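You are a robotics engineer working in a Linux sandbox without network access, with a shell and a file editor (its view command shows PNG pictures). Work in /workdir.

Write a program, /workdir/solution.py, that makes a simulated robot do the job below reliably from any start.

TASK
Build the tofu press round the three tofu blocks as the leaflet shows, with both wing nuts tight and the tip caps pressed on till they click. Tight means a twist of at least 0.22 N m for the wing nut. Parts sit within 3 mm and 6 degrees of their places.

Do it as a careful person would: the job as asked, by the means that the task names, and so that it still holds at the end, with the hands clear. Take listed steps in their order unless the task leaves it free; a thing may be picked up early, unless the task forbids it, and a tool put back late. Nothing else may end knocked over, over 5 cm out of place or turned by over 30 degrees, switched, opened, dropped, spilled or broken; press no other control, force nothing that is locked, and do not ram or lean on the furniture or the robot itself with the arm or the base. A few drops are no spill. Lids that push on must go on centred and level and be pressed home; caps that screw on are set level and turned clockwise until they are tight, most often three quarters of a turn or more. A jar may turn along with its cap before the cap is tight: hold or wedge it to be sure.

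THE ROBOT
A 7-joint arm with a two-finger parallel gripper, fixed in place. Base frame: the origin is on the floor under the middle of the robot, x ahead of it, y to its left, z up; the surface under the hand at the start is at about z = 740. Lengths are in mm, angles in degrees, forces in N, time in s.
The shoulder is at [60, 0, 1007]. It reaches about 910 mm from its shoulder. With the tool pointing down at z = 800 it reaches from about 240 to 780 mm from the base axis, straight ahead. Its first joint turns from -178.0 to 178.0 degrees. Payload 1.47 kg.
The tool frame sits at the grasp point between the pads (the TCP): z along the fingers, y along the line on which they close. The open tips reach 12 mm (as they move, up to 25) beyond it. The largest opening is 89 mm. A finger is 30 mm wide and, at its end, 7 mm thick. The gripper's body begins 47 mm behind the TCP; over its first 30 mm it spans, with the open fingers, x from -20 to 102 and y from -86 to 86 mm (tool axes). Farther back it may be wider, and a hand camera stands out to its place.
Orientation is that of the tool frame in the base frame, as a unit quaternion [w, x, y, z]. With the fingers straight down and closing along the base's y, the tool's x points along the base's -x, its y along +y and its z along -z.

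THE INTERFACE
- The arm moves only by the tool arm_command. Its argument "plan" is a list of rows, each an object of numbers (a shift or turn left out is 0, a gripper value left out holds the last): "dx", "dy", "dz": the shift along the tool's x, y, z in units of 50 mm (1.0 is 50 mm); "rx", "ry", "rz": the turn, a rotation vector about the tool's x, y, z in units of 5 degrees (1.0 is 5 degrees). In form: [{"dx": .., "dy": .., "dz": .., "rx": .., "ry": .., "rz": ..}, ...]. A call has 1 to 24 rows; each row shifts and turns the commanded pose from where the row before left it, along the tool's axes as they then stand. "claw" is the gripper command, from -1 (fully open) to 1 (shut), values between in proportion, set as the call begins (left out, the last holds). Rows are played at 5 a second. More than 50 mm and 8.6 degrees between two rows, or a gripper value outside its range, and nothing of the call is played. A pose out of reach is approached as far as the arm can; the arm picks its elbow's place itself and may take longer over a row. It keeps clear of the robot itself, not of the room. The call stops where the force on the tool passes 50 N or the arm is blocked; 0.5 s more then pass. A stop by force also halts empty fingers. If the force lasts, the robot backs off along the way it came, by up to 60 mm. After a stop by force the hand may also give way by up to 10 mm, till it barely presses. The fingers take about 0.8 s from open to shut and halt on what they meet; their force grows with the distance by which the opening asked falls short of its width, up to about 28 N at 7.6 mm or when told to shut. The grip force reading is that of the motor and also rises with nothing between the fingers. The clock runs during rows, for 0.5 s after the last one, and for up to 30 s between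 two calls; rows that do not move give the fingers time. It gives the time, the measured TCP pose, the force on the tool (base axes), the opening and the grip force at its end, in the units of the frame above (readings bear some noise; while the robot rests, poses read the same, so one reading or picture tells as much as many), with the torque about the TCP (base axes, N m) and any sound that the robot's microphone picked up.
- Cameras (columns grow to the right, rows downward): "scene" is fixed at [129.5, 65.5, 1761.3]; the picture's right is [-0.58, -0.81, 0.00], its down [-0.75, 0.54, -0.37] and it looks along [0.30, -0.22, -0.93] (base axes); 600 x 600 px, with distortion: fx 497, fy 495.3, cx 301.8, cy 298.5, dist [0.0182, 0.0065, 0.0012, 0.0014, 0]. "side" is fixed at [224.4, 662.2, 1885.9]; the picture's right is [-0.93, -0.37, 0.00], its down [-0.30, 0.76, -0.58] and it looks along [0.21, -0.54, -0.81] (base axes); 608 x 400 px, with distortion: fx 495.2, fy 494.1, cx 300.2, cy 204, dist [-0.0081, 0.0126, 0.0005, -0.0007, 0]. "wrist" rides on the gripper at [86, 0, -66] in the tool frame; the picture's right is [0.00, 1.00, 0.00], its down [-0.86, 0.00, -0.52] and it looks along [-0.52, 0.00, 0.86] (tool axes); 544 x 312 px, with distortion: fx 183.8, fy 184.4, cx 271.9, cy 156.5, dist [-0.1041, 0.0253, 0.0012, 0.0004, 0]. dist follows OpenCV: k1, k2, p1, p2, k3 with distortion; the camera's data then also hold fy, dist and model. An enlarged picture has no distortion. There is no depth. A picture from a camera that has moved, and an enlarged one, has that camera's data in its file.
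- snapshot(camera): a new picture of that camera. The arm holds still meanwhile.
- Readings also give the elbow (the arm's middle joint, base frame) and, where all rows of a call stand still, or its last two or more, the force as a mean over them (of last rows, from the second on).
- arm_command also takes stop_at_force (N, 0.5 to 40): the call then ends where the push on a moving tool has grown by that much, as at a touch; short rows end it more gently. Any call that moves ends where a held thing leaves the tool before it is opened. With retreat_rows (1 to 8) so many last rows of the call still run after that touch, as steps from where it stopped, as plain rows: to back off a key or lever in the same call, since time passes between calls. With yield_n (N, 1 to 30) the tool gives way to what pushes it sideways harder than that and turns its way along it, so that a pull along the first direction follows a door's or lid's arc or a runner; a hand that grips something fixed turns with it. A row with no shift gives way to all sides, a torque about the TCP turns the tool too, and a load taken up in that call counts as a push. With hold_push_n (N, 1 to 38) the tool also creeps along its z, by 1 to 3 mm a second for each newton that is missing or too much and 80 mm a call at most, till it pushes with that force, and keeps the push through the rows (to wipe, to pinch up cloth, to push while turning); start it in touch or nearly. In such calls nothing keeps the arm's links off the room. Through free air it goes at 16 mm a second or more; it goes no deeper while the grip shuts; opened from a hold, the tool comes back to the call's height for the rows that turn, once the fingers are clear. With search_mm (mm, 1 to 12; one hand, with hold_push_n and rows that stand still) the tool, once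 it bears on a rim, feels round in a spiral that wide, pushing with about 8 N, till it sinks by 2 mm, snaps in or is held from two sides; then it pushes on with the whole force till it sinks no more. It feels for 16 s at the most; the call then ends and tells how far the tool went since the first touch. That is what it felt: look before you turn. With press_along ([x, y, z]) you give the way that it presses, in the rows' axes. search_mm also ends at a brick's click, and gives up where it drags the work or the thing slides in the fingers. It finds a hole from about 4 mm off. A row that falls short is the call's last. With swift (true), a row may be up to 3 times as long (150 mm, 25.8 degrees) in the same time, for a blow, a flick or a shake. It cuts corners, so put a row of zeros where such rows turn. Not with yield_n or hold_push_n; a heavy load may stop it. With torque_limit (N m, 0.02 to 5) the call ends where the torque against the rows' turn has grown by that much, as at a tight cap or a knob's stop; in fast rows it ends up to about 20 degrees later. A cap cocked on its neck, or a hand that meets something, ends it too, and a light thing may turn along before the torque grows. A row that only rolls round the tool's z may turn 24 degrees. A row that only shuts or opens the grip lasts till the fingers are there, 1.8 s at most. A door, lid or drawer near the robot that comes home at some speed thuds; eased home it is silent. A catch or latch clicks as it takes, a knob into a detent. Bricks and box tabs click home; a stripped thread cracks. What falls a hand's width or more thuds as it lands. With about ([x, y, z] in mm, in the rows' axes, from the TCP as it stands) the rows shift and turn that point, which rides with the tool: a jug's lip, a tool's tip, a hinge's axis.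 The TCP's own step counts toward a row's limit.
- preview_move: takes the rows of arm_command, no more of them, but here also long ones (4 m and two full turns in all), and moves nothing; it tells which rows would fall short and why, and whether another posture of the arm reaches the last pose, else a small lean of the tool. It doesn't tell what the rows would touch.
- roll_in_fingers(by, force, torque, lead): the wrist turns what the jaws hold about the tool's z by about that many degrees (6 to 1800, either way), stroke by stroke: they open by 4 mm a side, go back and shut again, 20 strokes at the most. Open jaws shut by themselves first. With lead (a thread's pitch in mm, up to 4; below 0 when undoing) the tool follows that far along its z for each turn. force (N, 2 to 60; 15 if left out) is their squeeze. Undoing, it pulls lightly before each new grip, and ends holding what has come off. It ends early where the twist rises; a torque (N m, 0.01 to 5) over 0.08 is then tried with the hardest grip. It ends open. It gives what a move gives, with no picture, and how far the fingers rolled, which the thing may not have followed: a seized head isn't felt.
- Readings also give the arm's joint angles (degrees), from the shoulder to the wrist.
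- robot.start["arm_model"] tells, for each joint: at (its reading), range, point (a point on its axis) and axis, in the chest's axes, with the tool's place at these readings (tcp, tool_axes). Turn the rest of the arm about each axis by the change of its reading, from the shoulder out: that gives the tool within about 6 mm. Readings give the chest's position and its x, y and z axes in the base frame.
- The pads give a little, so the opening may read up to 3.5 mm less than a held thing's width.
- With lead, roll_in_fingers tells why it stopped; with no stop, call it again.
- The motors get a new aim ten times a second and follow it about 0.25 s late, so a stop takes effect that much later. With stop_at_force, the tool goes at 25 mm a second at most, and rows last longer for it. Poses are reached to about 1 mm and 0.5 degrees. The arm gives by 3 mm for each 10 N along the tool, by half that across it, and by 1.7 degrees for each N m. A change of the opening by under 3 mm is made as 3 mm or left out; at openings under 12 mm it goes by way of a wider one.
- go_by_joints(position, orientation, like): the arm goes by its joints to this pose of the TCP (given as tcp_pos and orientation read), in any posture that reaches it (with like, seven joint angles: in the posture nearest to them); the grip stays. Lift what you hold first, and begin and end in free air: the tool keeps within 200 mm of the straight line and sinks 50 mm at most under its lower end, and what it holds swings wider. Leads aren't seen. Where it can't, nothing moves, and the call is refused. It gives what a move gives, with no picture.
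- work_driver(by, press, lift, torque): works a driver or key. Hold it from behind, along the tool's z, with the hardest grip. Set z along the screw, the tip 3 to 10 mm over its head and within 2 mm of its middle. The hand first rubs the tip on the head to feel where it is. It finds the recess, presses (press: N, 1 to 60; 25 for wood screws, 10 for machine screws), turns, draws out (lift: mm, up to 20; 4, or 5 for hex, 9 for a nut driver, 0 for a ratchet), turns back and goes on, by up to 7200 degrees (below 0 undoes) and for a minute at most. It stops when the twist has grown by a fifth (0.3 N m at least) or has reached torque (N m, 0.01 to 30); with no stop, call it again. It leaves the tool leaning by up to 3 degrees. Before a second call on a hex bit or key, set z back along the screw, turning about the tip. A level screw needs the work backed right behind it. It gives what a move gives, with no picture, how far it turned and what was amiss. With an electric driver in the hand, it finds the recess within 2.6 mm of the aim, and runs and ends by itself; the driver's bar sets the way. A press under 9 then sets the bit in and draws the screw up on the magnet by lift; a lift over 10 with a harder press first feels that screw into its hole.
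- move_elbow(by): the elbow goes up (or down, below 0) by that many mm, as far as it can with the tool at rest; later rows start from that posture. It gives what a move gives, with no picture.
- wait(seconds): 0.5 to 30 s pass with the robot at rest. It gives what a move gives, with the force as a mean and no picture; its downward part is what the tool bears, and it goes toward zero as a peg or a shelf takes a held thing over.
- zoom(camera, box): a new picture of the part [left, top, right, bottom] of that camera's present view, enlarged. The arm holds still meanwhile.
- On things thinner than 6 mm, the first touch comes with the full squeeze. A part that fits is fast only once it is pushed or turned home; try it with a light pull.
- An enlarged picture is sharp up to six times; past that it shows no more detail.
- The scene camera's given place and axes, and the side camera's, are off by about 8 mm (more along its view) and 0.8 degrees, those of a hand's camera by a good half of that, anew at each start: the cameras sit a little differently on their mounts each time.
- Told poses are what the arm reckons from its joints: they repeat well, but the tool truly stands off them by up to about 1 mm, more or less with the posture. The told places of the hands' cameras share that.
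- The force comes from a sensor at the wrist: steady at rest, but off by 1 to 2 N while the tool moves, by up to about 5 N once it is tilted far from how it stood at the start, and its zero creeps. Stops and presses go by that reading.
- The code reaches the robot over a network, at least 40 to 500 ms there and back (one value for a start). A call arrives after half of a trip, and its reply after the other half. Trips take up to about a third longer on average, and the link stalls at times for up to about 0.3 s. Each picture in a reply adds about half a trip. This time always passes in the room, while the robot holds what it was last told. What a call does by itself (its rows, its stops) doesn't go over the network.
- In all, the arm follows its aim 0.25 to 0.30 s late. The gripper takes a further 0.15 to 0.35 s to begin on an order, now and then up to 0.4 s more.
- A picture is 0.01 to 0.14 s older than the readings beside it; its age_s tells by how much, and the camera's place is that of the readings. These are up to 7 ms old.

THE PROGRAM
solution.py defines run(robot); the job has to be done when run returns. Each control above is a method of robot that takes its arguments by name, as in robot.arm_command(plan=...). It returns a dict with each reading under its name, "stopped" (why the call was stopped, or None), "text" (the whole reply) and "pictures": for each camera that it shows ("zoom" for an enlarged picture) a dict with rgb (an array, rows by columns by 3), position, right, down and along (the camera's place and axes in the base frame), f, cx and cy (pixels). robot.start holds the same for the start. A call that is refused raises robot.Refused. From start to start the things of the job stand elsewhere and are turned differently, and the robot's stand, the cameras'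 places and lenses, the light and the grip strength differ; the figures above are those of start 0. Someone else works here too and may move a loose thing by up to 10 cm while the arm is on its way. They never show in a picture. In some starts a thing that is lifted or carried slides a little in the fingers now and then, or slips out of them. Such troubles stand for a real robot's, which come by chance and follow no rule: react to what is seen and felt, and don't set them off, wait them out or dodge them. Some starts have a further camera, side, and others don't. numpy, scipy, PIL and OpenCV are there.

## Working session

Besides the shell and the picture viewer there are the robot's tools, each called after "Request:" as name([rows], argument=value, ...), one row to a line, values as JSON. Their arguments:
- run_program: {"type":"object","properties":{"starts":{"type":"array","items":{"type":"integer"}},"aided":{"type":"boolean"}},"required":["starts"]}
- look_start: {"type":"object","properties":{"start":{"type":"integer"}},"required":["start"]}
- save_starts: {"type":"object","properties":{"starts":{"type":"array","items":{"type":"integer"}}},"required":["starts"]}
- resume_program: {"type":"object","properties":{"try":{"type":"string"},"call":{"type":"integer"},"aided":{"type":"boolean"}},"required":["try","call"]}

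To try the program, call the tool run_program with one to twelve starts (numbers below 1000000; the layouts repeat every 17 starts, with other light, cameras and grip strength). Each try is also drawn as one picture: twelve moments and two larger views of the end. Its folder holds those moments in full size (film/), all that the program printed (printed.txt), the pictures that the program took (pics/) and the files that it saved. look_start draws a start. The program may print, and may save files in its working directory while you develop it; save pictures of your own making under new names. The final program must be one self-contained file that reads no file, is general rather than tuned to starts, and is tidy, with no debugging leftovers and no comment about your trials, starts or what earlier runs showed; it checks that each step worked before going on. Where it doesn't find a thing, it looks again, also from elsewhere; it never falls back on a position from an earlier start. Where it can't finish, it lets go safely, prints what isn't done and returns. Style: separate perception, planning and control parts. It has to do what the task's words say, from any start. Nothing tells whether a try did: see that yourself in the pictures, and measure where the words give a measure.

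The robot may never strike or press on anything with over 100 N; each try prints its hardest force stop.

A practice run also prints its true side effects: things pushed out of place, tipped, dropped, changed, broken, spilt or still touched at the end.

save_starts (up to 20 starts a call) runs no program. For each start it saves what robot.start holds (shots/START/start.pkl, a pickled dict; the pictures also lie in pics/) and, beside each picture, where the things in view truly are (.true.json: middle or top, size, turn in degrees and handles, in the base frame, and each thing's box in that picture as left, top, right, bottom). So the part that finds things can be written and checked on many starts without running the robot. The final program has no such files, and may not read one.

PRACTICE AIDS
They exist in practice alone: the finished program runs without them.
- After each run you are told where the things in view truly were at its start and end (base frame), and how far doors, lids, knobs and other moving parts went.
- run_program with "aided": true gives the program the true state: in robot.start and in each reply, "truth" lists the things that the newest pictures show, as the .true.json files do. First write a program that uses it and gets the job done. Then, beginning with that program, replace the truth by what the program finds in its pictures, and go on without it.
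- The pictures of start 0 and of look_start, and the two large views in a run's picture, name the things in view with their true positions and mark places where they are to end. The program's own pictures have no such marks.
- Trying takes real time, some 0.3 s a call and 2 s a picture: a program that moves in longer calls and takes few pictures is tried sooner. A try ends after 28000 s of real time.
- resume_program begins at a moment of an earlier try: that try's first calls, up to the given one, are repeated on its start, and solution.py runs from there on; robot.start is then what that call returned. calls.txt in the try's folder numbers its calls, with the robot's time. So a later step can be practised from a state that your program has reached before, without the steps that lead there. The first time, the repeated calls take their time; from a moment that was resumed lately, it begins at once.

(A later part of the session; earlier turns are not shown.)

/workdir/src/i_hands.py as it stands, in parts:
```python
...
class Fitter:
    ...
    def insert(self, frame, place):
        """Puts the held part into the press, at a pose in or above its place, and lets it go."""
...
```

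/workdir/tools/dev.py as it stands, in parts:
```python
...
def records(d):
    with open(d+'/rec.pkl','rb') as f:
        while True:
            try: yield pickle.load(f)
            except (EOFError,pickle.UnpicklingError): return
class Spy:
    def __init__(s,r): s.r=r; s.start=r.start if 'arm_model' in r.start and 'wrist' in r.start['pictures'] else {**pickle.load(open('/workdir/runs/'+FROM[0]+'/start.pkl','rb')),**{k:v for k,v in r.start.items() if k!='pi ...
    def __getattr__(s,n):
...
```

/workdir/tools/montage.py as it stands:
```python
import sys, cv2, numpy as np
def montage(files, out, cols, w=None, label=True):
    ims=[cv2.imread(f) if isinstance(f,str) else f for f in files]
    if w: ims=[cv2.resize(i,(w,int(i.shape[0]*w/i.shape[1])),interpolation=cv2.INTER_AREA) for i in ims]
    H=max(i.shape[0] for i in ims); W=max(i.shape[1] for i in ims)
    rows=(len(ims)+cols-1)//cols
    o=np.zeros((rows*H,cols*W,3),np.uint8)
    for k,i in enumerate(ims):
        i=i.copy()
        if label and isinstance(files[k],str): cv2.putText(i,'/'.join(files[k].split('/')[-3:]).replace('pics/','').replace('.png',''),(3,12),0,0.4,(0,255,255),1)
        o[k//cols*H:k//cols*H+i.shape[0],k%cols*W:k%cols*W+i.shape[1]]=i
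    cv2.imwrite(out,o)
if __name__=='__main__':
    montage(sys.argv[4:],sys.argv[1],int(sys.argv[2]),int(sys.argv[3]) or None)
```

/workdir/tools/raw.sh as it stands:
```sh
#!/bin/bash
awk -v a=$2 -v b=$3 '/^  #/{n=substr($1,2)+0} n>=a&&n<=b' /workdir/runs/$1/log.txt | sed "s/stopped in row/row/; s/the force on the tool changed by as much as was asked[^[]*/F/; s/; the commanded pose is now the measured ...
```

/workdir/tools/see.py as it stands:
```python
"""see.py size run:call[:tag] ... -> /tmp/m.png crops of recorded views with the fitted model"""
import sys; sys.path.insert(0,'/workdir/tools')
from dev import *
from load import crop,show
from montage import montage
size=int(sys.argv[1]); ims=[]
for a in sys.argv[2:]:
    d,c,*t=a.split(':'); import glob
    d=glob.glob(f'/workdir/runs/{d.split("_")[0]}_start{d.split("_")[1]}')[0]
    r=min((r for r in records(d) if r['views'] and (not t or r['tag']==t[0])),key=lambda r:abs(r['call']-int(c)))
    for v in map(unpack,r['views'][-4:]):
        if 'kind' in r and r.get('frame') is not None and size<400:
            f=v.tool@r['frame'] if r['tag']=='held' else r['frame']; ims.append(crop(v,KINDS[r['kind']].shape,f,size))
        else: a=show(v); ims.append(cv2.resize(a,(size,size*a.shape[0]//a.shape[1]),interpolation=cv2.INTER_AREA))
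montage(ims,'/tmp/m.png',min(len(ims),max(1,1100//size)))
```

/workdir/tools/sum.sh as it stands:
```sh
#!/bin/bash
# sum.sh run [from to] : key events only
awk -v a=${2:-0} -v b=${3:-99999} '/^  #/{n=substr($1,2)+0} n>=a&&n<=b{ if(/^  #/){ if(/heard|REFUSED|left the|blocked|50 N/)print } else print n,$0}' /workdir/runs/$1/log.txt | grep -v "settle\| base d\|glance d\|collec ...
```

```bash
cd /workdir && cat > tools/tr.py <<'E'
"""tr.py run name a b: truth seen in records"""
import sys; sys.path.insert(0,'/workdir/tools')
from dev import *
d=sys.argv[1].replace('_','_start'); last=set()
for r in records('/workdir/runs/'+d):
    if int(sys.argv[3])<=r['call']<=int(sys.argv[4]):
        t={c for n,c in r['truth'] if sys.argv[2] in n}
        new=[c for c in t if all(np.linalg.norm(np.subtract(c,o))>1.8 for o in last)]
        if new: print(r['call'],r['tag'],*[np.int_(c) for c in new],end='; '); last|=set(new)
print()
E
python tools/tr.py 023_118 "cross" 0 1300; python tools/tr.py 023_118 "long wall" 0 900; python tools/tr.py 023_117 "tofu block" 300 1100; grep "examine tofu" runs/023_start117/log.txt | cut -c20-; python tools/tr.py 023_114 "long wall" 480 800; python tools/see.py 260 023_118:1247:inspect 023_114:899:inspect 023_114:618:inspect 023_117:1623:examine
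```

```text
48 calib [135 604 764]; 856 inspect [137 606 764]; 900 held [153 610 764]; 
48 calib [241 750 780] [276 798 780]; 666 held [241 750 805]; 673 held [581 303 806]; 684 inspect [581 302 780]; 720 patch [559 320 780]; 764 held [559 320 805]; 769 held [387 397 845]; 786 examine [387 397 786]; 856 inspect [277 801 780]; 900 held [283 812 803]; 
300 patch [ 617 -238  761] [ 585 -308  767] [ 488 -469  761]; 332 held [ 617 -238  785]; 336 held [ 283 -339  796]; 347 inspect [ 282 -336  771]; 365 held [ 282 -335  795]; 370 held [485 -48 836]; 391 examine [486 -49 787]; 417 held [ 586 -308  791]; 420 held [ 574 -145  859]; 423 held [517 -56 835]; 437 held [517 -55 830]; 456 examine [517 -57 787]; 491 held [ 487 -469  781]; 495 held [453 -39 836]; 512 held [454 -38 822]; 520 held [ 525 -268  795]; 531 inspect [ 525 -268  771]; 574 examine [453 -40 787]; 808 examine [485 -53 787]; 
 0.54 d[-1.47 -0.3  -0.31] a0.8
 0.59 d[-0.25 -0.24 -0.16] a1.1
 0.65 d[-0.56 -0.44 -0.18] a0.7
 0.59 d[-0.3  -0.06 -0.1 ] a1.3
 0.66 d[-0.68 -0.64 -0.19] a0.9
 0.65 d[-1.24 -0.19 -0.2 ] a0.8
 0.59 d[-0.24 -0.31 -0.1 ] a1.3
 0.65 d[-0.58 -0.53 -0.  ] a1.0
 0.65 d[-1.29 -0.21 -0.33] a0.9
 0.59 d[-0.36 -0.32 -0.2 ] a1.3
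 0.66 d[-0.75 -0.3  -0.17] a0.9
 0.64 d[-1.19 -0.36 -0.18] a1.1
500 patch [577 232 780] [554  74 765]; 570 held [555  74 789]; 576 held [ 535 -262  850]; 589 inspect [ 536 -262  825]; 607 held [ 460 -277  806]; 619 inspect [ 482 -303  762]; 653 glance [ 539 -272  755]; 702 held [ 539 -271  780]; 751 inspect [ 460 -274  780]; 763 held [ 460 -274  805]; 768 held [471 -75 845]; 790 examine [471 -75 786]; 
```

View /tmp/m.png

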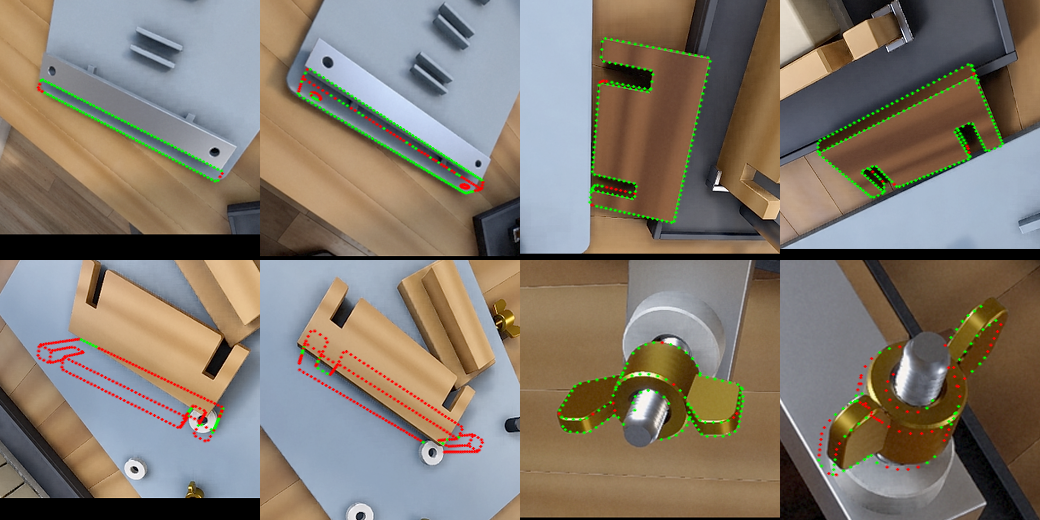

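```bash
cd /workdir && for a in "116 1140" "117 913" "117 1545"; do set -- $a; tools/raw.sh 023_start$1 $(($2-7)) $2 | grep "arm" | cut -c1-95 | tail -3; done; echo; tools/sum.sh 023_start117 1425 1680 | grep -v "held\|carried\|==" | cut -c1-90 | head -24; echo; tools/raw.sh 023_start117 695 720 | grep -v "wai\|settle" | cut -c1-95
```

```text
 #1137 arm1 {claw: 1.0} t1532 [588.0,181.3,789.6] F[0.2,-0.1,0.4] T0.01 w22.0 g24.8 
 #1138 arm5 t1533 [588.0,181.3,815.5] F[0.2,-0.2,0.4] T-0.01 w0.0 g20.0 STOP row 5: left the to
 #1139 arm3 {sf: 15} t1535 [587.9,181.3,814.3] F[0.4,-0.1,0.1] T0.0 w0.0 g20.0 
 #910 arm1 {claw: 1.0} t1417 [436.0,184.2,821.9] F[0.8,0.3,0.4] T-0.02 w10.0 g19.0 
 #911 arm5 t1419 [436.2,184.2,846.6] F[0.3,0.2,0.1] T-0.02 w0.0 g16.1 STOP row 5: left the tool
 #912 arm3 {sf: 15} t1420 [436.4,184.6,846.8] F[0.4,-0.0,0.0] T-0.02 w0.0 g16.4 
 #1540 arm1 {claw: 1.0} t2489 [437.6,-465.8,767.0] F[0.2,0.5,0.0] T-0.02 w41.2 g19.8 
 #1541 arm5 t2491 [437.5,-465.4,791.6] F[0.2,0.7,-0.3] T-0.03 w41.2 g19.6 
 #1544 arm24 t2496 [487.0,-250.4,797.6] F[0.4,0.6,0.1] T-0.02 w0.0 g8.6 STOP row 13: left the t

1427 examine nut 0.65 d[-0.47 -0.52 7.35] a0.2
1465 tight False
1465 SETBACK the nut is not home
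1471 inspect nut 0.64 (581.1 -73.6 871.4 y85.4 t0.0) moved 1.0
1477 examine nut 0.67 d[-0.23 -0.48 2.3] a0.2
1520 tight True
1526 examine nut 0.61 d[-0.58 -0.7 -0.16] a0.2
1532 inspect nut 0.52 (437.6 -466.2 748.9 y169.2 t0.0) moved 0.4
1532 plan nut (437.6 -466.2 767.1 y-100.8 t0.0v) load[0. -0. 18.05] w41.1 open55
1545 SETBACK the nut has slipped
1561 find nut (489.5 -300.7 758.9 y23.9 t0.0)0.66 4s
1570 inspect nut 0.62 (489.4 -300.9 759.1 y23.5 t0.0) moved 0.4
1576 inspect nut 0.63 (489.4 -300.8 758.9 y23.6 t0.0) moved 0.2
1576 plan nut (489.4 -300.8 777.1 y-66.4 t0.0v) load[0. -0. 18.05] w41.1 open55
1599 feel nut h0.1 calls 3 at [98.5 -1.2 138.1] aim [97.63 -0.97 138.]
1607 examine nut 0.52 d[-0.16 -1.1 6.59] a0.5
1623 tight False
1623 SETBACK the nut is not home
1631 inspect nut 0.42 (392.2 -20.9 874.9 y90.3 t0.0) moved 0.8
1637 examine nut 0.48 d[0.1 -1.25 5.5] a0.3
1643 tight False
1643 SETBACK the nut is not home
1650 inspect nut 0.40 (391.8 -20.8 874.1 y90.1 t0.0) moved 1.0
1656 examine nut 0.47 d[0.02 -0.67 5.21] a0.3

 #698 arm22 t1090 [494.4,-15.8,886.2] F[0.8,0.0,-0.2] T-0.01 w10.0 g19.0 
 carried True [ 14. -1. -16. 132. -0. 49. 14.]
 held long wall 0.42 d[ 0.01 0.03 -0. ] r[-0. -0.04 -0.0] 0.7s
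 base d[-0.84 0.18 0. ] r[0. 0. 0.0]
 #706 arm4 t1097 [495.7,-15.5,886.8] F[0.5,0.0,-0.4] T-0.02 w10.0 g20.0 
 #707 arm4 t1098 [495.5,-15.7,886.9] F[0.8,0.2,-0.3] T-0.03 w10.0 g20.3 
 #708 arm4 t1100 [495.6,-15.7,886.6] F[0.6,0.1,-0.1] T-0.01 w10.0 g20.0 
 #709 arm24 {sf: 3} t1106 [495.4,-15.5,853.2] F[0.4,0.1,-0.1] T-0.01 w10.0 g19.5 
 #710 arm17 {sf: 3} t1109 [495.1,-16.1,838.6] F[0.6,0.2,0.0] T-0.02 w10.0 g19.8 STOP row 13: F
 #711 arm4 t1111 [494.8,-15.4,841.9] F[0.6,0.0,-0.4] T-0.02 w10.0 g20.1 
 #712 arm9 {sf: 3} t1112 [494.9,-15.2,839.2] F[0.8,0.1,0.3] T-0.03 w10.0 g20.0 STOP row 4: F
 #713 arm4 t1114 [495.1,-16.8,841.9] F[0.4,-0.1,-0.2] T-0.03 w10.0 g19.8 
 #714 arm9 {sf: 3} t1116 [495.4,-16.6,838.2] F[0.6,0.2,0.4] T-0.02 w10.0 g20.4 STOP row 5: F
 #715 arm4 t1117 [495.3,-14.4,841.3] F[0.6,0.1,-0.2] T-0.03 w10.0 g20.0 
 #716 arm9 {sf: 3} t1119 [495.5,-14.7,838.7] F[0.7,0.1,0.4] T-0.02 w10.0 g19.9 STOP row 4: F
 feel long wall h5.9 calls 8 at [ -0.98 -34.77 55.9] aim [ -0.79 -33.82 50. ]
 #717 arm3 t1120 [495.3,-14.8,842.9] F[0.4,0.2,-0.1] T-0.02 w10.0 g20.3 
 held long wall 0.53 d[ 0.63 -0.23 -3.4] r[ -0.04 -15.46 -0.0] 0.7s
 base d[-0.72 0.93 0. ] r[0. 0. 0.1]
 SETBACK the long wall has slid in the fingers
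```

```bash
cd /workdir && tools/raw.sh 023_start117 1455 1465 | cut -c1-100| sed 's/{torque_limit: 0.12}/tq/'; tools/raw.sh 023_start117 1610 1623 | cut -c1-100 | sed 's/{torque_limit: 0.12}/tq/'; tools/raw.sh 023_start117 1640 1643 | cut -c1-100; grep -h "align\|calib" runs/023_start117/log.txt | cut -c1-150;  tools/raw.sh 023_start117 770 812 | grep "feel\|STOP\|base\|examine\|held" | cut -c1-100
```

```text
 #1455 arm10 t2304 [581.3,-73.4,910.8] F[0.1,0.6,-0.1] T-0.02 w12.4 g0.1 
 #1456 arm5 {sf: 5} t2306 [581.7,-73.3,902.8] F[-0.4,0.7,1.8] T-0.02 w12.4 g0.2 
 #1457 arm20 tq t2311 [580.1,-75.2,902.2] F[-2.7,-1.9,3.5] T0.0 w12.8 g0.4 
 #1458 arm6 t2313 [581.1,-73.0,910.1] F[0.1,0.5,-0.2] T-0.03 w12.4 g0.1 
 #1459 arm10 t2316 [580.9,-72.8,910.7] F[0.1,0.6,-0.1] T-0.04 w12.4 g0.0 
 #1460 arm5 {sf: 5} t2318 [581.7,-73.2,902.1] F[0.0,0.8,1.4] T-0.01 w12.4 g0.7 
 #1461 arm20 tq t2323 [580.5,-74.2,901.4] F[-2.3,-1.4,3.2] T0.01 w12.4 g0.7 
 #1462 arm6 t2325 [581.7,-73.8,909.5] F[0.0,0.7,-0.2] T-0.01 w12.4 g0.0 
 #1463 arm10 t2328 [580.9,-73.7,909.5] F[0.2,0.3,-0.2] T-0.02 w12.4 g0.0 
 #1464 arm5 {sf: 5} t2330 [580.9,-74.0,901.4] F[-0.1,0.6,0.9] T-0.01 w12.4 g0.0 STOP row 5: F
 #1465 arm4 t2331 [581.3,-74.2,931.6] F[-0.0,0.4,-0.0] T-0.03 w12.4 g0.0 
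 tight False
 SETBACK the wing nut is not home
== wing nut [-98. 0.]
 #1610 go_ t2599 [357.8,74.1,989.7] F[0.6,0.4,-0.5] T-0.1 w12.4 g0.1 
 #1611 go_ t2604 [391.8,-21.2,989.3] F[0.1,0.4,-0.2] T-0.02 w12.4 g0.0 
 #1612 go_ t2605 [392.0,-21.1,935.4] F[0.1,0.4,-0.2] T-0.01 w12.4 g0.1 
 #1613 wai t2606 [392.1,-21.0,935.6] F[0.1,0.3,-0.1] T-0.02 w12.4 g0.1 
 #1614 arm10 {sf: 5} t2609 [392.4,-21.2,905.7] F[-0.0,0.4,1.1] T-0.01 w12.4 g0.1 
 #1615 arm20 tq t2615 [391.2,-22.1,905.2] F[-2.7,-3.5,3.8] T0.01 w12.8 g1.0 
 #1616 arm6 t2617 [391.9,-21.6,913.4] F[0.1,0.2,-0.2] T-0.04 w12.4 g0.0 
 #1617 arm10 t2620 [391.7,-21.3,913.0] F[0.1,0.3,-0.2] T-0.02 w12.4 g0.1 
 #1618 arm5 {sf: 5} t2622 [392.3,-21.2,905.3] F[0.1,0.3,1.8] T-0.02 w12.4 g0.0 
 #1619 arm20 tq t2627 [391.7,-22.1,904.6] F[-1.5,-1.4,3.7] T0.01 w12.8 g1.5 
 #1620 arm6 t2629 [391.8,-20.9,912.7] F[0.1,0.3,-0.3] T-0.02 w12.4 g0.0 
 #1621 arm10 t2632 [392.2,-21.0,912.1] F[0.1,0.2,-0.1] T-0.02 w12.4 g0.0 
 #1622 arm5 {sf: 5} t2634 [392.3,-21.0,904.7] F[-0.0,0.2,1.7] T-0.01 w12.4 g0.1 STOP row 5: F
 #1623 arm4 t2635 [392.2,-21.0,935.0] F[0.0,0.2,-0.0] T-0.03 w12.4 g0.0 
 tight False
 SETBACK the wing nut is not home
== wing nut [98. 0.]
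 #1640 go_ t2671 [391.4,-20.9,934.6] F[0.5,0.1,0.0] T-0.02 w12.8 g0.1 
 #1641 wai t2672 [392.4,-20.8,933.9] F[0.3,0.2,-0.3] T-0.02 w12.8 g0.0 
 #1642 arm10 {sf: 5} t2675 [392.3,-20.9,904.5] F[-0.3,0.0,1.5] T-0.02 w12.8 g0.2 STOP row 10: F
 #1643 arm4 t2676 [392.1,-20.7,934.7] F[0.0,0.3,-0.2] T-0.02 w12.8 g0.1 
 tight False
 SETBACK the wing nut is not home
== wing nut [98. 0.]
 align d[ 0.1   0.01 -0.  ] r[ 0.   -0.02  0.03] [-0.45 -0.06  0.04] res [0.23 0.11 0.21 0.23 0.15 0.07 0.25 0.21 0.31 0.27]
 calib 0.55 (486.3 -47.8 739.4 y164.7 t0.0) d[ 0.57 -6.97  0.5 ] r[-0.45  0.12 -0.57]
 held long wall 0.42 d[ 0.06 -0.66 0. ] r[-0. -0. -0.0] 0.1s
 held long wall 0.53 d[ 0.08 -0.31 -0. ] r[-0. 0.03 -0.0] 0.1s
 base d[-0.94 0.4 0. ] r[0. 0. 0.0]
 #799 arm17 {sf: 3} t1243 [495.7,-16.5,833.7] F[0.7,0.1,0.2] T-0.03 w10.0 g19.8 STOP row 16: F
 feel long wall h1.2 calls 2 at [ -0.91 -33.72 51.2] aim [ -0.92 -33.61 50. ]
 examine long wall 0.75 d[-0.17 -0.5 0.1] a0.4
```

```bash
cd /workdir && wc -l src/* tools/* && cat src/j_job.py && cat src/i_hands.py
```

```text
      0 src/__pycache__
    249 src/a_geometry.py
    276 src/b_parts.py
    162 src/c_fit.py
    265 src/d_detect.py
    275 src/e_plan.py
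    235 src/f_grasp.py
    212 src/g_control.py
    235 src/h_search.py
    229 src/i_hands.py
    159 src/j_job.py
      0 tools/__pycache__
      6 tools/build.py
     28 tools/bundle.py
     11 tools/cal2.py
     14 tools/cal3.py
     22 tools/cal4.py
     26 tools/colours.py
     35 tools/det.py
     21 tools/det0.py
    114 tools/dev.py
      3 tools/devsol.py
     53 tools/dim_parts.py
     32 tools/dims.py
     19 tools/dump.py
      6 tools/ed.py
     10 tools/exp2.py
     44 tools/explore.py
      9 tools/feel.py
     27 tools/flip.py
     39 tools/grasp.py
     11 tools/hand.py
     21 tools/leaf.py
     28 tools/load.py
     28 tools/measure.py
     39 tools/measure2.py
     14 tools/montage.py
      2 tools/raw.sh
     24 tools/ref.py
     27 tools/resid.py
     24 tools/sb.py
      3 tools/sb.sh
     15 tools/see.py
      3 tools/sel.sh
      3 tools/sum.sh
     18 tools/tofusize.py
     10 tools/tr.py
      3 tools/tw.sh
     17 tools/why.py
   3106 totalwc: src/__pycache__: Is a directory
wc: tools/__pycache__: Is a directory
```

```bash
cd /workdir && cat src/j_job.py && cat src/i_hands.py
```

```text
from i_hands import *  # BUILD-DROP

# ======================================================================================
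# The job: the steps of the leaflet
# ======================================================================================


class Builder:
    """Builds one part after another into the press, and checks each before it goes on."""

    TABLE_HEIGHT = 740.0
    ATTEMPTS = 14
    NEAR, NEAR_ENOUGH = (2.2, 4.0), (2.7, 5.0)

    def __init__(self, robot):
        self.arm = Arm(robot)
        self.world = World(Kinematics(robot.start), self.TABLE_HEIGHT)
        self.scout = Scout(self.arm, self.world)
        self.fitter = Fitter(self.arm, self.world, self.scout)
        self.lost_at, self.tofu_checked = None, False

    def survey(self):
        """Looks round, first where the scene camera points."""
        scene = self.arm.robot.start["pictures"]["scene"]
        eye, along = np.array(scene["position"]), np.array(scene["along"])
        self.scout.survey(heading(self.world.kinematics.outward(eye + along * (self.TABLE_HEIGHT - eye[2]) / along[2])))
        self.lost_at = self.world.base[:3, 3]

    def _lose(self, part):
        self.world.parts.remove(part)
        self.lost_at = part.frame[:3, 3]

    def _put_in(self, part, place):
        """Takes a loose part and puts it in its place, or else sets it down so that it can be taken better."""
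        world, fitter, kind = self.world, self.fitter, part.kind
        views = self.scout.inspect(part)
        if not views:
            self._lose(part)
            raise Setback(f"the {kind.name} has moved")
        if any(self._is_at(part, place, height, self.NEAR) for height in ((0, 2, 4) if kind is NUT else (0,))):
            part.place = place
            return
        plan = GraspPlanner(world, part).pick(place)
        if plan is None:
            raise Setback(f"the {kind.name} is out of the hand's reach")
        fitter.pick(part, views, plan)
        frame = GraspPlanner(world, part, margin=0).insertion(fitter.grasp, place)
        if frame is None:
            fitter.set_down()
            raise Setback(f"the {kind.name} needs another grip")
        self.arm.sounds = ""
        fitter.insert(frame, place)

    def _is_at(self, part, place, height, limits):
        return bool(np.less(part.kind.error(part.frame, shifted(self.world.base @ place, height * Z)), limits).all())

    def _sits(self, part, height=0, limits=NEAR):
        """Whether a part is seen at its place, or by the given height above it."""
        frame = self.scout.examine(part)
        if frame is None:
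            return False
        part.frame = frame
        return self._is_at(part, part.place, height, limits)

    def _make_fast(self, part):
        """Turns or presses a part home if it needs that. Returns whether it is home."""
        kind, fitter = part.kind, self.fitter
        if kind is NUT:
            return self._sits(part, 5, (7, 8)) and fitter.tighten(part) and self._sits(part)
        if kind is CAP:
            if not self.arm.clicked and self._sits(part, CAP.slides[0]):
                fitter.press(part, 42)
            return self._sits(part) and self.arm.clicked
        if self._sits(part):
            return True
        shift = offset(self.world.base @ part.place, part.frame)
        if kind is TOFU or kind.on_post or shift[2] < 1 or np.linalg.norm(shift[:2]) > 1.5:
            return False
        fitter.press(part, 6)
        return self._sits(part)

    def _build_in(self, kind, place):
        world = self.world
        part = min(world.loose(kind), key=lambda part: (not world.over_base(part.frame), gap(part.frame, world.column[1])[0]))
        try:
            self._put_in(part, place)
            if not self._make_fast(part):
                raise Setback(f"the {kind.name} is not home")
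        except Setback:
            part.place = None
            self.tofu_checked &= gap(part.frame, world.base)[0] > 220
            raise

    def _check_tofu(self):
        """Looks at the tofu blocks once more before the walls shut them in."""
        for part in self.world.parts:
            if part.kind is TOFU and not self._sits(part, limits=self.NEAR_ENOUGH):
                part.place = None
        self.tofu_checked = not self.world.loose(TOFU)

    def open_places(self):
        """The kinds and places that still lack a part, in the leaflet's order."""
        return [(kind, place) for kind in LEAFLET_ORDER for place in kind.places
                if not any(part.place is place for part in self.world.parts)]

    def build(self):
        world, setbacks = self.world, collections.Counter()
        while self.open_places():
            kind, place = self.open_places()[0]
            if world.missing(kind):
                self.scout.search(kind, self.lost_at)
            elif kind is LONG_WALL and not (self.tofu_checked or any(world.over_base(part.frame) for part in world.loose(kind))):
                self._check_tofu()
            else:
                try:
                    self._build_in(kind, place)
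                except Setback:
                    setbacks[id(place)] += 1
                    if setbacks[id(place)] == self.ATTEMPTS:
                        raise
                    self.free_hand()

    def free_hand(self):
        """Sets down what the fingers still hold, or notes that it has fallen."""
        fitter, part = self.fitter, self.fitter.part
        if part is None:
            return
        fitter.lift()
        if fitter.holds_something():
            try:
                return fitter.set_down()
            except Setback:
                self.arm.move(shifted(self.arm.aim, (self.world.table - self.arm.aim[2, 3]) * Z), speed=15, stop_at_force=2.5)
                return fitter.let_go()
        fitter.part = None
        self._lose(part)

    def withdraw(self):
        """Takes the open hand up and away from the press."""
        arm, world = self.arm, self.world
        outward = world.kinematics.outward(arm.tool[:3, 3])
        position = np.append((world.kinematics.shoulder + 400 * outward)[:2], world.table + 330)
        try:
            arm.travel(world, pose(position, pointing_down(heading(outward))))
        except Setback:
            arm.move(shifted(arm.aim, 80 * Z), speed=25, stop_at_force=10)
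        arm.grip(WIDEST)


def run(robot):
    builder = Builder(robot)
    try:
        builder.survey()
        builder.build()
        print("The press is built: both wing nuts are tight and both caps have clicked on.")
    except (Setback, robot.Refused) as trouble:
        print(f"Stopped: {trouble}. Not built in: {', '.join(kind.name for kind, _ in builder.open_places())}.")
        builder.free_hand()
    builder.withdraw()
from h_search import *  # BUILD-DROP

# ======================================================================================
# The job: handling one part
# ======================================================================================


class Fitter:
    """Takes, carries, fits and fastens one part at a time."""

    TIGHT = 0.3
    SOFT_STEP = 3.1

    def __init__(self, arm, world, scout):
        self.arm, self.world, self.scout = arm, world, scout
        self.part = self.grasp = self.closed_at = None

    def _close(self, kind, width):
        """Shuts the fingers on a part; on tofu in short steps, which leave no dent. Returns whether they hold it."""
        arm = self.arm
        if kind is not TOFU:
            arm.grip(0)
            return width - 4.5 < arm.opening < width + 3
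        for tightest in 0.942 * width - np.array([1.0, 2.5]):
            for opening in np.arange(tightest, max(arm.opening - 3.5, width + 3), self.SOFT_STEP)[:6][::-1]:
                arm.grip(opening)
                if opening < width:
                    self._await_calm(opening)
            if arm.squeeze > 1:
                return True
        return False

    def _await_calm(self, opening):
        """Waits till the fingers have stopped swinging round the opening asked."""
        calm = 0
        for _ in range(12):
            self.arm.rest()
            calm = calm + 1 if abs(self.arm.opening - opening) < 1.5 and self.arm.squeeze < 6 else 0
            if calm == 2:
                return

    def holds_something(self):
        return self.arm.squeeze > 0.45 and self.arm.opening > 2.5

    def _regard(self, proof=0.15):
        """Looks at how the held part sits in the fingers."""
        self.arm.rest()
        self.part.frame = self.arm.tool @ self.grasp.load
        if not self.holds_something() or abs(self.arm.opening - self.closed_at) > 3:
            raise Setback(f"the {self.part.kind.name} has slipped")
        fit = self.scout.held(self.part, self.grasp.load, proof)
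        if fit.edges > FAIR:
            self.grasp = Grasp(fit.frame, self.grasp.width)
        self.part.frame = self.arm.tool @ self.grasp.load

    def _carry(self, frame):
        for _ in range(3):
            arrived = self.arm.carry(self.world, frame @ inverse(self.grasp.load), self.part, self.grasp.load)
            self._regard()
            if arrived:
                return
        raise Setback(f"the {self.part.kind.name} can't be carried")

    def lift(self):
        """Raises the held part straight up, out of the press if it is in there."""
        arm, kind = self.arm, self.part.kind
        frame, rise = arm.tool @ self.grasp.load, LIFT
        if self.world.over_base(frame):
            rise = max(10, (self.world.base @ kind.places[0])[2, 3] + kind.entry + 4 - frame[2, 3])
        goal = shifted(arm.aim, rise * Z)
        if arm.move(goal, speed=50):
            arm.move(goal, speed=25, stop_at_force=15)

    def pick(self, part, views, plan):
        arm = self.arm
        tool, grasp, opening = plan
        before = tool @ pose(-grasp.standoff(part.kind) * Z)
        arm.grip(opening)
        arm.travel(self.world, before)
        arm.rest()
        frame = self.scout.glance(part, views)
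        self.world.grasps_tried.append(tool)
        if frame is None:
            raise Setback(f"the {part.kind.name} has moved")
        tool, part.frame = shifted(tool, frame[:3, 3] - part.frame[:3, 3]), frame
        arm.approach(tool, 4)
        if gap(arm.tool, tool)[0] > 2.5 or not self._close(part.kind, grasp.width):
            arm.grip(opening)
            arm.move(before)
            raise Setback(f"the fingers missed the {part.kind.name}")
        self.part, self.closed_at = part, arm.opening
        self.grasp = Grasp(shifted(grasp.load, (inverse(arm.tool) @ tool)[:3, 3] * [1, 0, 1]), grasp.width)
        self.lift()
        self._regard()

    def let_go(self):
        arm, part, grasp = self.arm, self.part, self.grasp
        part.frame, self.part = arm.tool @ grasp.load, None
        arm.grip(max(grasp.width, arm.opening) + RELEASE - 1)
        arm.move(arm.aim @ pose(-max(grasp.standoff(part.kind), 35) * Z), speed=60)

    def set_down(self):
        """Puts the held part on a free spot, as near to upright as the hand can."""
        part, kind, planner = self.part, self.part.kind, GraspPlanner(self.world, self.part, margin=0)
        for rank in range(len(kind.rests)):
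            frame = planner.staging(self.grasp, rank)
            if frame is not None:
                break
        else:
            raise Setback(f"there is no room to set down the {kind.name}")
        self.closed_at = self.arm.opening
        self._carry(shifted(frame, LIFT * Z))
        self.arm.approach(frame @ inverse(self.grasp.load), 2.5)
        self.let_go()
        level = kind.levelled(part.frame, rank)
        level[2, 3] = self.world.ground(level[:3, 3]) + kind.below(level)
        part.frame = kind.righted(level)

    def _feel_in(self, tool, height, tries):
        """Lowers the held part to a tool pose; where it stands on a rim, it tries again along a spiral.

        Returns how far above that pose it ends.
        """
        arm, centre, count = self.arm, tool, 0
        touch = 2 if self.part.kind is TOFU else 3
        for _ in range(tries):
            goal = shifted(centre, turn(Z, 137.5 * count) @ X * 0.45 * np.sqrt(count))
            if count:
                arm.move(shifted(arm.aim, 3 * Z), shifted(goal, (height + 3) * Z), speed=20)
            arm.move(goal, speed=7, stop_at_force=touch)
            before, height = height, arm.tool[2, 3] - tool[2, 3]
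            if height < 1.8 or not self.holds_something():
                break
            centre, count = (goal, 1) if height < before - 3 else (centre, count + 1)
        return height

    def insert(self, frame, place):
        """Puts the held part into the press, at a pose in or above its place, and lets it go."""
        arm, world, part, kind = self.arm, self.world, self.part, self.part.kind
        seat, planner = inverse(world.base) @ frame, GraspPlanner(world, part, margin=-1)
        height = kind.entry + 2 - (seat[2, 3] - place[2, 3])
        self._carry(shifted(frame, height * Z))
        for tries in (4, 9, 14):
            base = self.scout.check_base(part, self.grasp.load)
            if base is None:
                self.lift()
                self.set_down()
                self.scout.find_base_again()
                raise Setback("the base has moved")
            if gap(base, world.base)[0] > 1.5 or gap(base, world.base)[1] > 0.7:
                world.set_base(base)
            tool = base @ seat @ inverse(self.grasp.load)
            if not planner.has_room(tool, self.grasp.width, self.grasp.width + RELEASE):
                raise Setback(f"the {kind.name} has slid in the fingers")
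            if tries == 4:
                arm.settle_at(shifted(tool, height * Z), apply(self.grasp.load, kind.shape.corners))
            else:
                arm.move(shifted(tool, height * Z), speed=20)
            height = self._feel_in(tool, height, tries)
            if height < 1.8 or not self.holds_something():
                self.let_go()
                part.place, part.frame = place, base @ pose(place[:3, 3], seat[:3, :3])
                return
            height += 4
            arm.move(shifted(arm.aim, 4 * Z), speed=20)
            self._regard(proof=0.4 / tries)
        raise Setback(f"the {kind.name} does not go in")

    def tighten(self, part):
        """Runs a wing nut down in half turns, pushing on its wings. Returns whether it has taken the full twist."""
        arm, world = self.arm, self.world
        plan = GraspPlanner(world, part).wrench()
        if plan is None:
            raise Setback("the hand has no room to turn the wing nut")
        tool, stroke = plan
        end, proud = tool @ pose(rotation=turn(Z, stroke)), max(part.frame[2, 3] - (world.base @ part.place)[2, 3], 0)
        load, sunk, tight = inverse(tool) @ part.frame, THREAD_PITCH * stroke / 360, False

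        def at(short):
            return end @ pose(min(sunk - THREAD_PITCH * short / 360, proud) * Z, turn(Z, -short))

        arm.grip(FORK)
        arm.travel(world, shifted(tool, 30 * Z))
        arm.rest()
        idle = [arm.twist]
        for _ in range(20):
            if arm.move(at(stroke), speed=20, stop_at_force=5):
                break
            idle.append(arm.twist)
            seated = arm.move(at(stroke / 2), at(0), spin=60 if sunk < proud - 1.5 else 25, torque_limit=0.12)
            tight = bool(seated) and self._twist_home(np.median(idle))
            back = arm.aim @ pose(rotation=turn(Z, -FORK_PLAY))
            part.frame = back @ load
            arm.move(back, shifted(back, 9 * Z), speed=45)
            if seated:
                break
            arm.move(*[arm.aim @ pose(rotation=turn(Z, -angle)) for angle in (90, 180)], spin=115)
            stroke, sunk = 180 + FORK_PLAY, sunk + THREAD_PITCH / 2
        arm.move(shifted(arm.aim, 30 * Z))
        return tight

    def _twist_home(self, idle):
        """Turns on in small steps till the twist, read at rest, is that of a tight nut."""
        arm = self.arm
        for _ in range(30):
            arm.move(arm.aim @ pose(rotation=turn(Z, 1.5)), spin=10)
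            if arm.twist - idle >= self.TIGHT:
                arm.rest()
                if arm.twist - idle >= self.TIGHT:
                    return True
        return False

    def press(self, part, most):
        """Pushes a part down with the shut fingers, harder and harder, till it clicks or the force is the most allowed."""
        arm = self.arm
        tool = GraspPlanner(self.world, part).push()
        if tool is None:
            raise Setback(f"the hand has no room to press on the {part.kind.name}")
        arm.grip(0)
        arm.travel(self.world, shifted(tool, 15 * Z))
        arm.rest()
        idle, proud = arm.force, part.frame[2, 3] - (self.world.base @ part.place)[2, 3]
        arm.move(shifted(tool, -(proud + 3) * Z), speed=7, stop_at_force=3)
        for _ in range(30):
            push = arm.force - idle
            if arm.clicked or push[2] > most or arm.tool[2, 3] < tool[2, 3] - proud - 8:
                break
            arm.move(shifted(arm.aim, 0.1 * push * [1, 1, 0] - 1.2 * Z), speed=7)
        arm.move(shifted(arm.aim, 15 * Z), shifted(tool, 30 * Z), speed=40)
```

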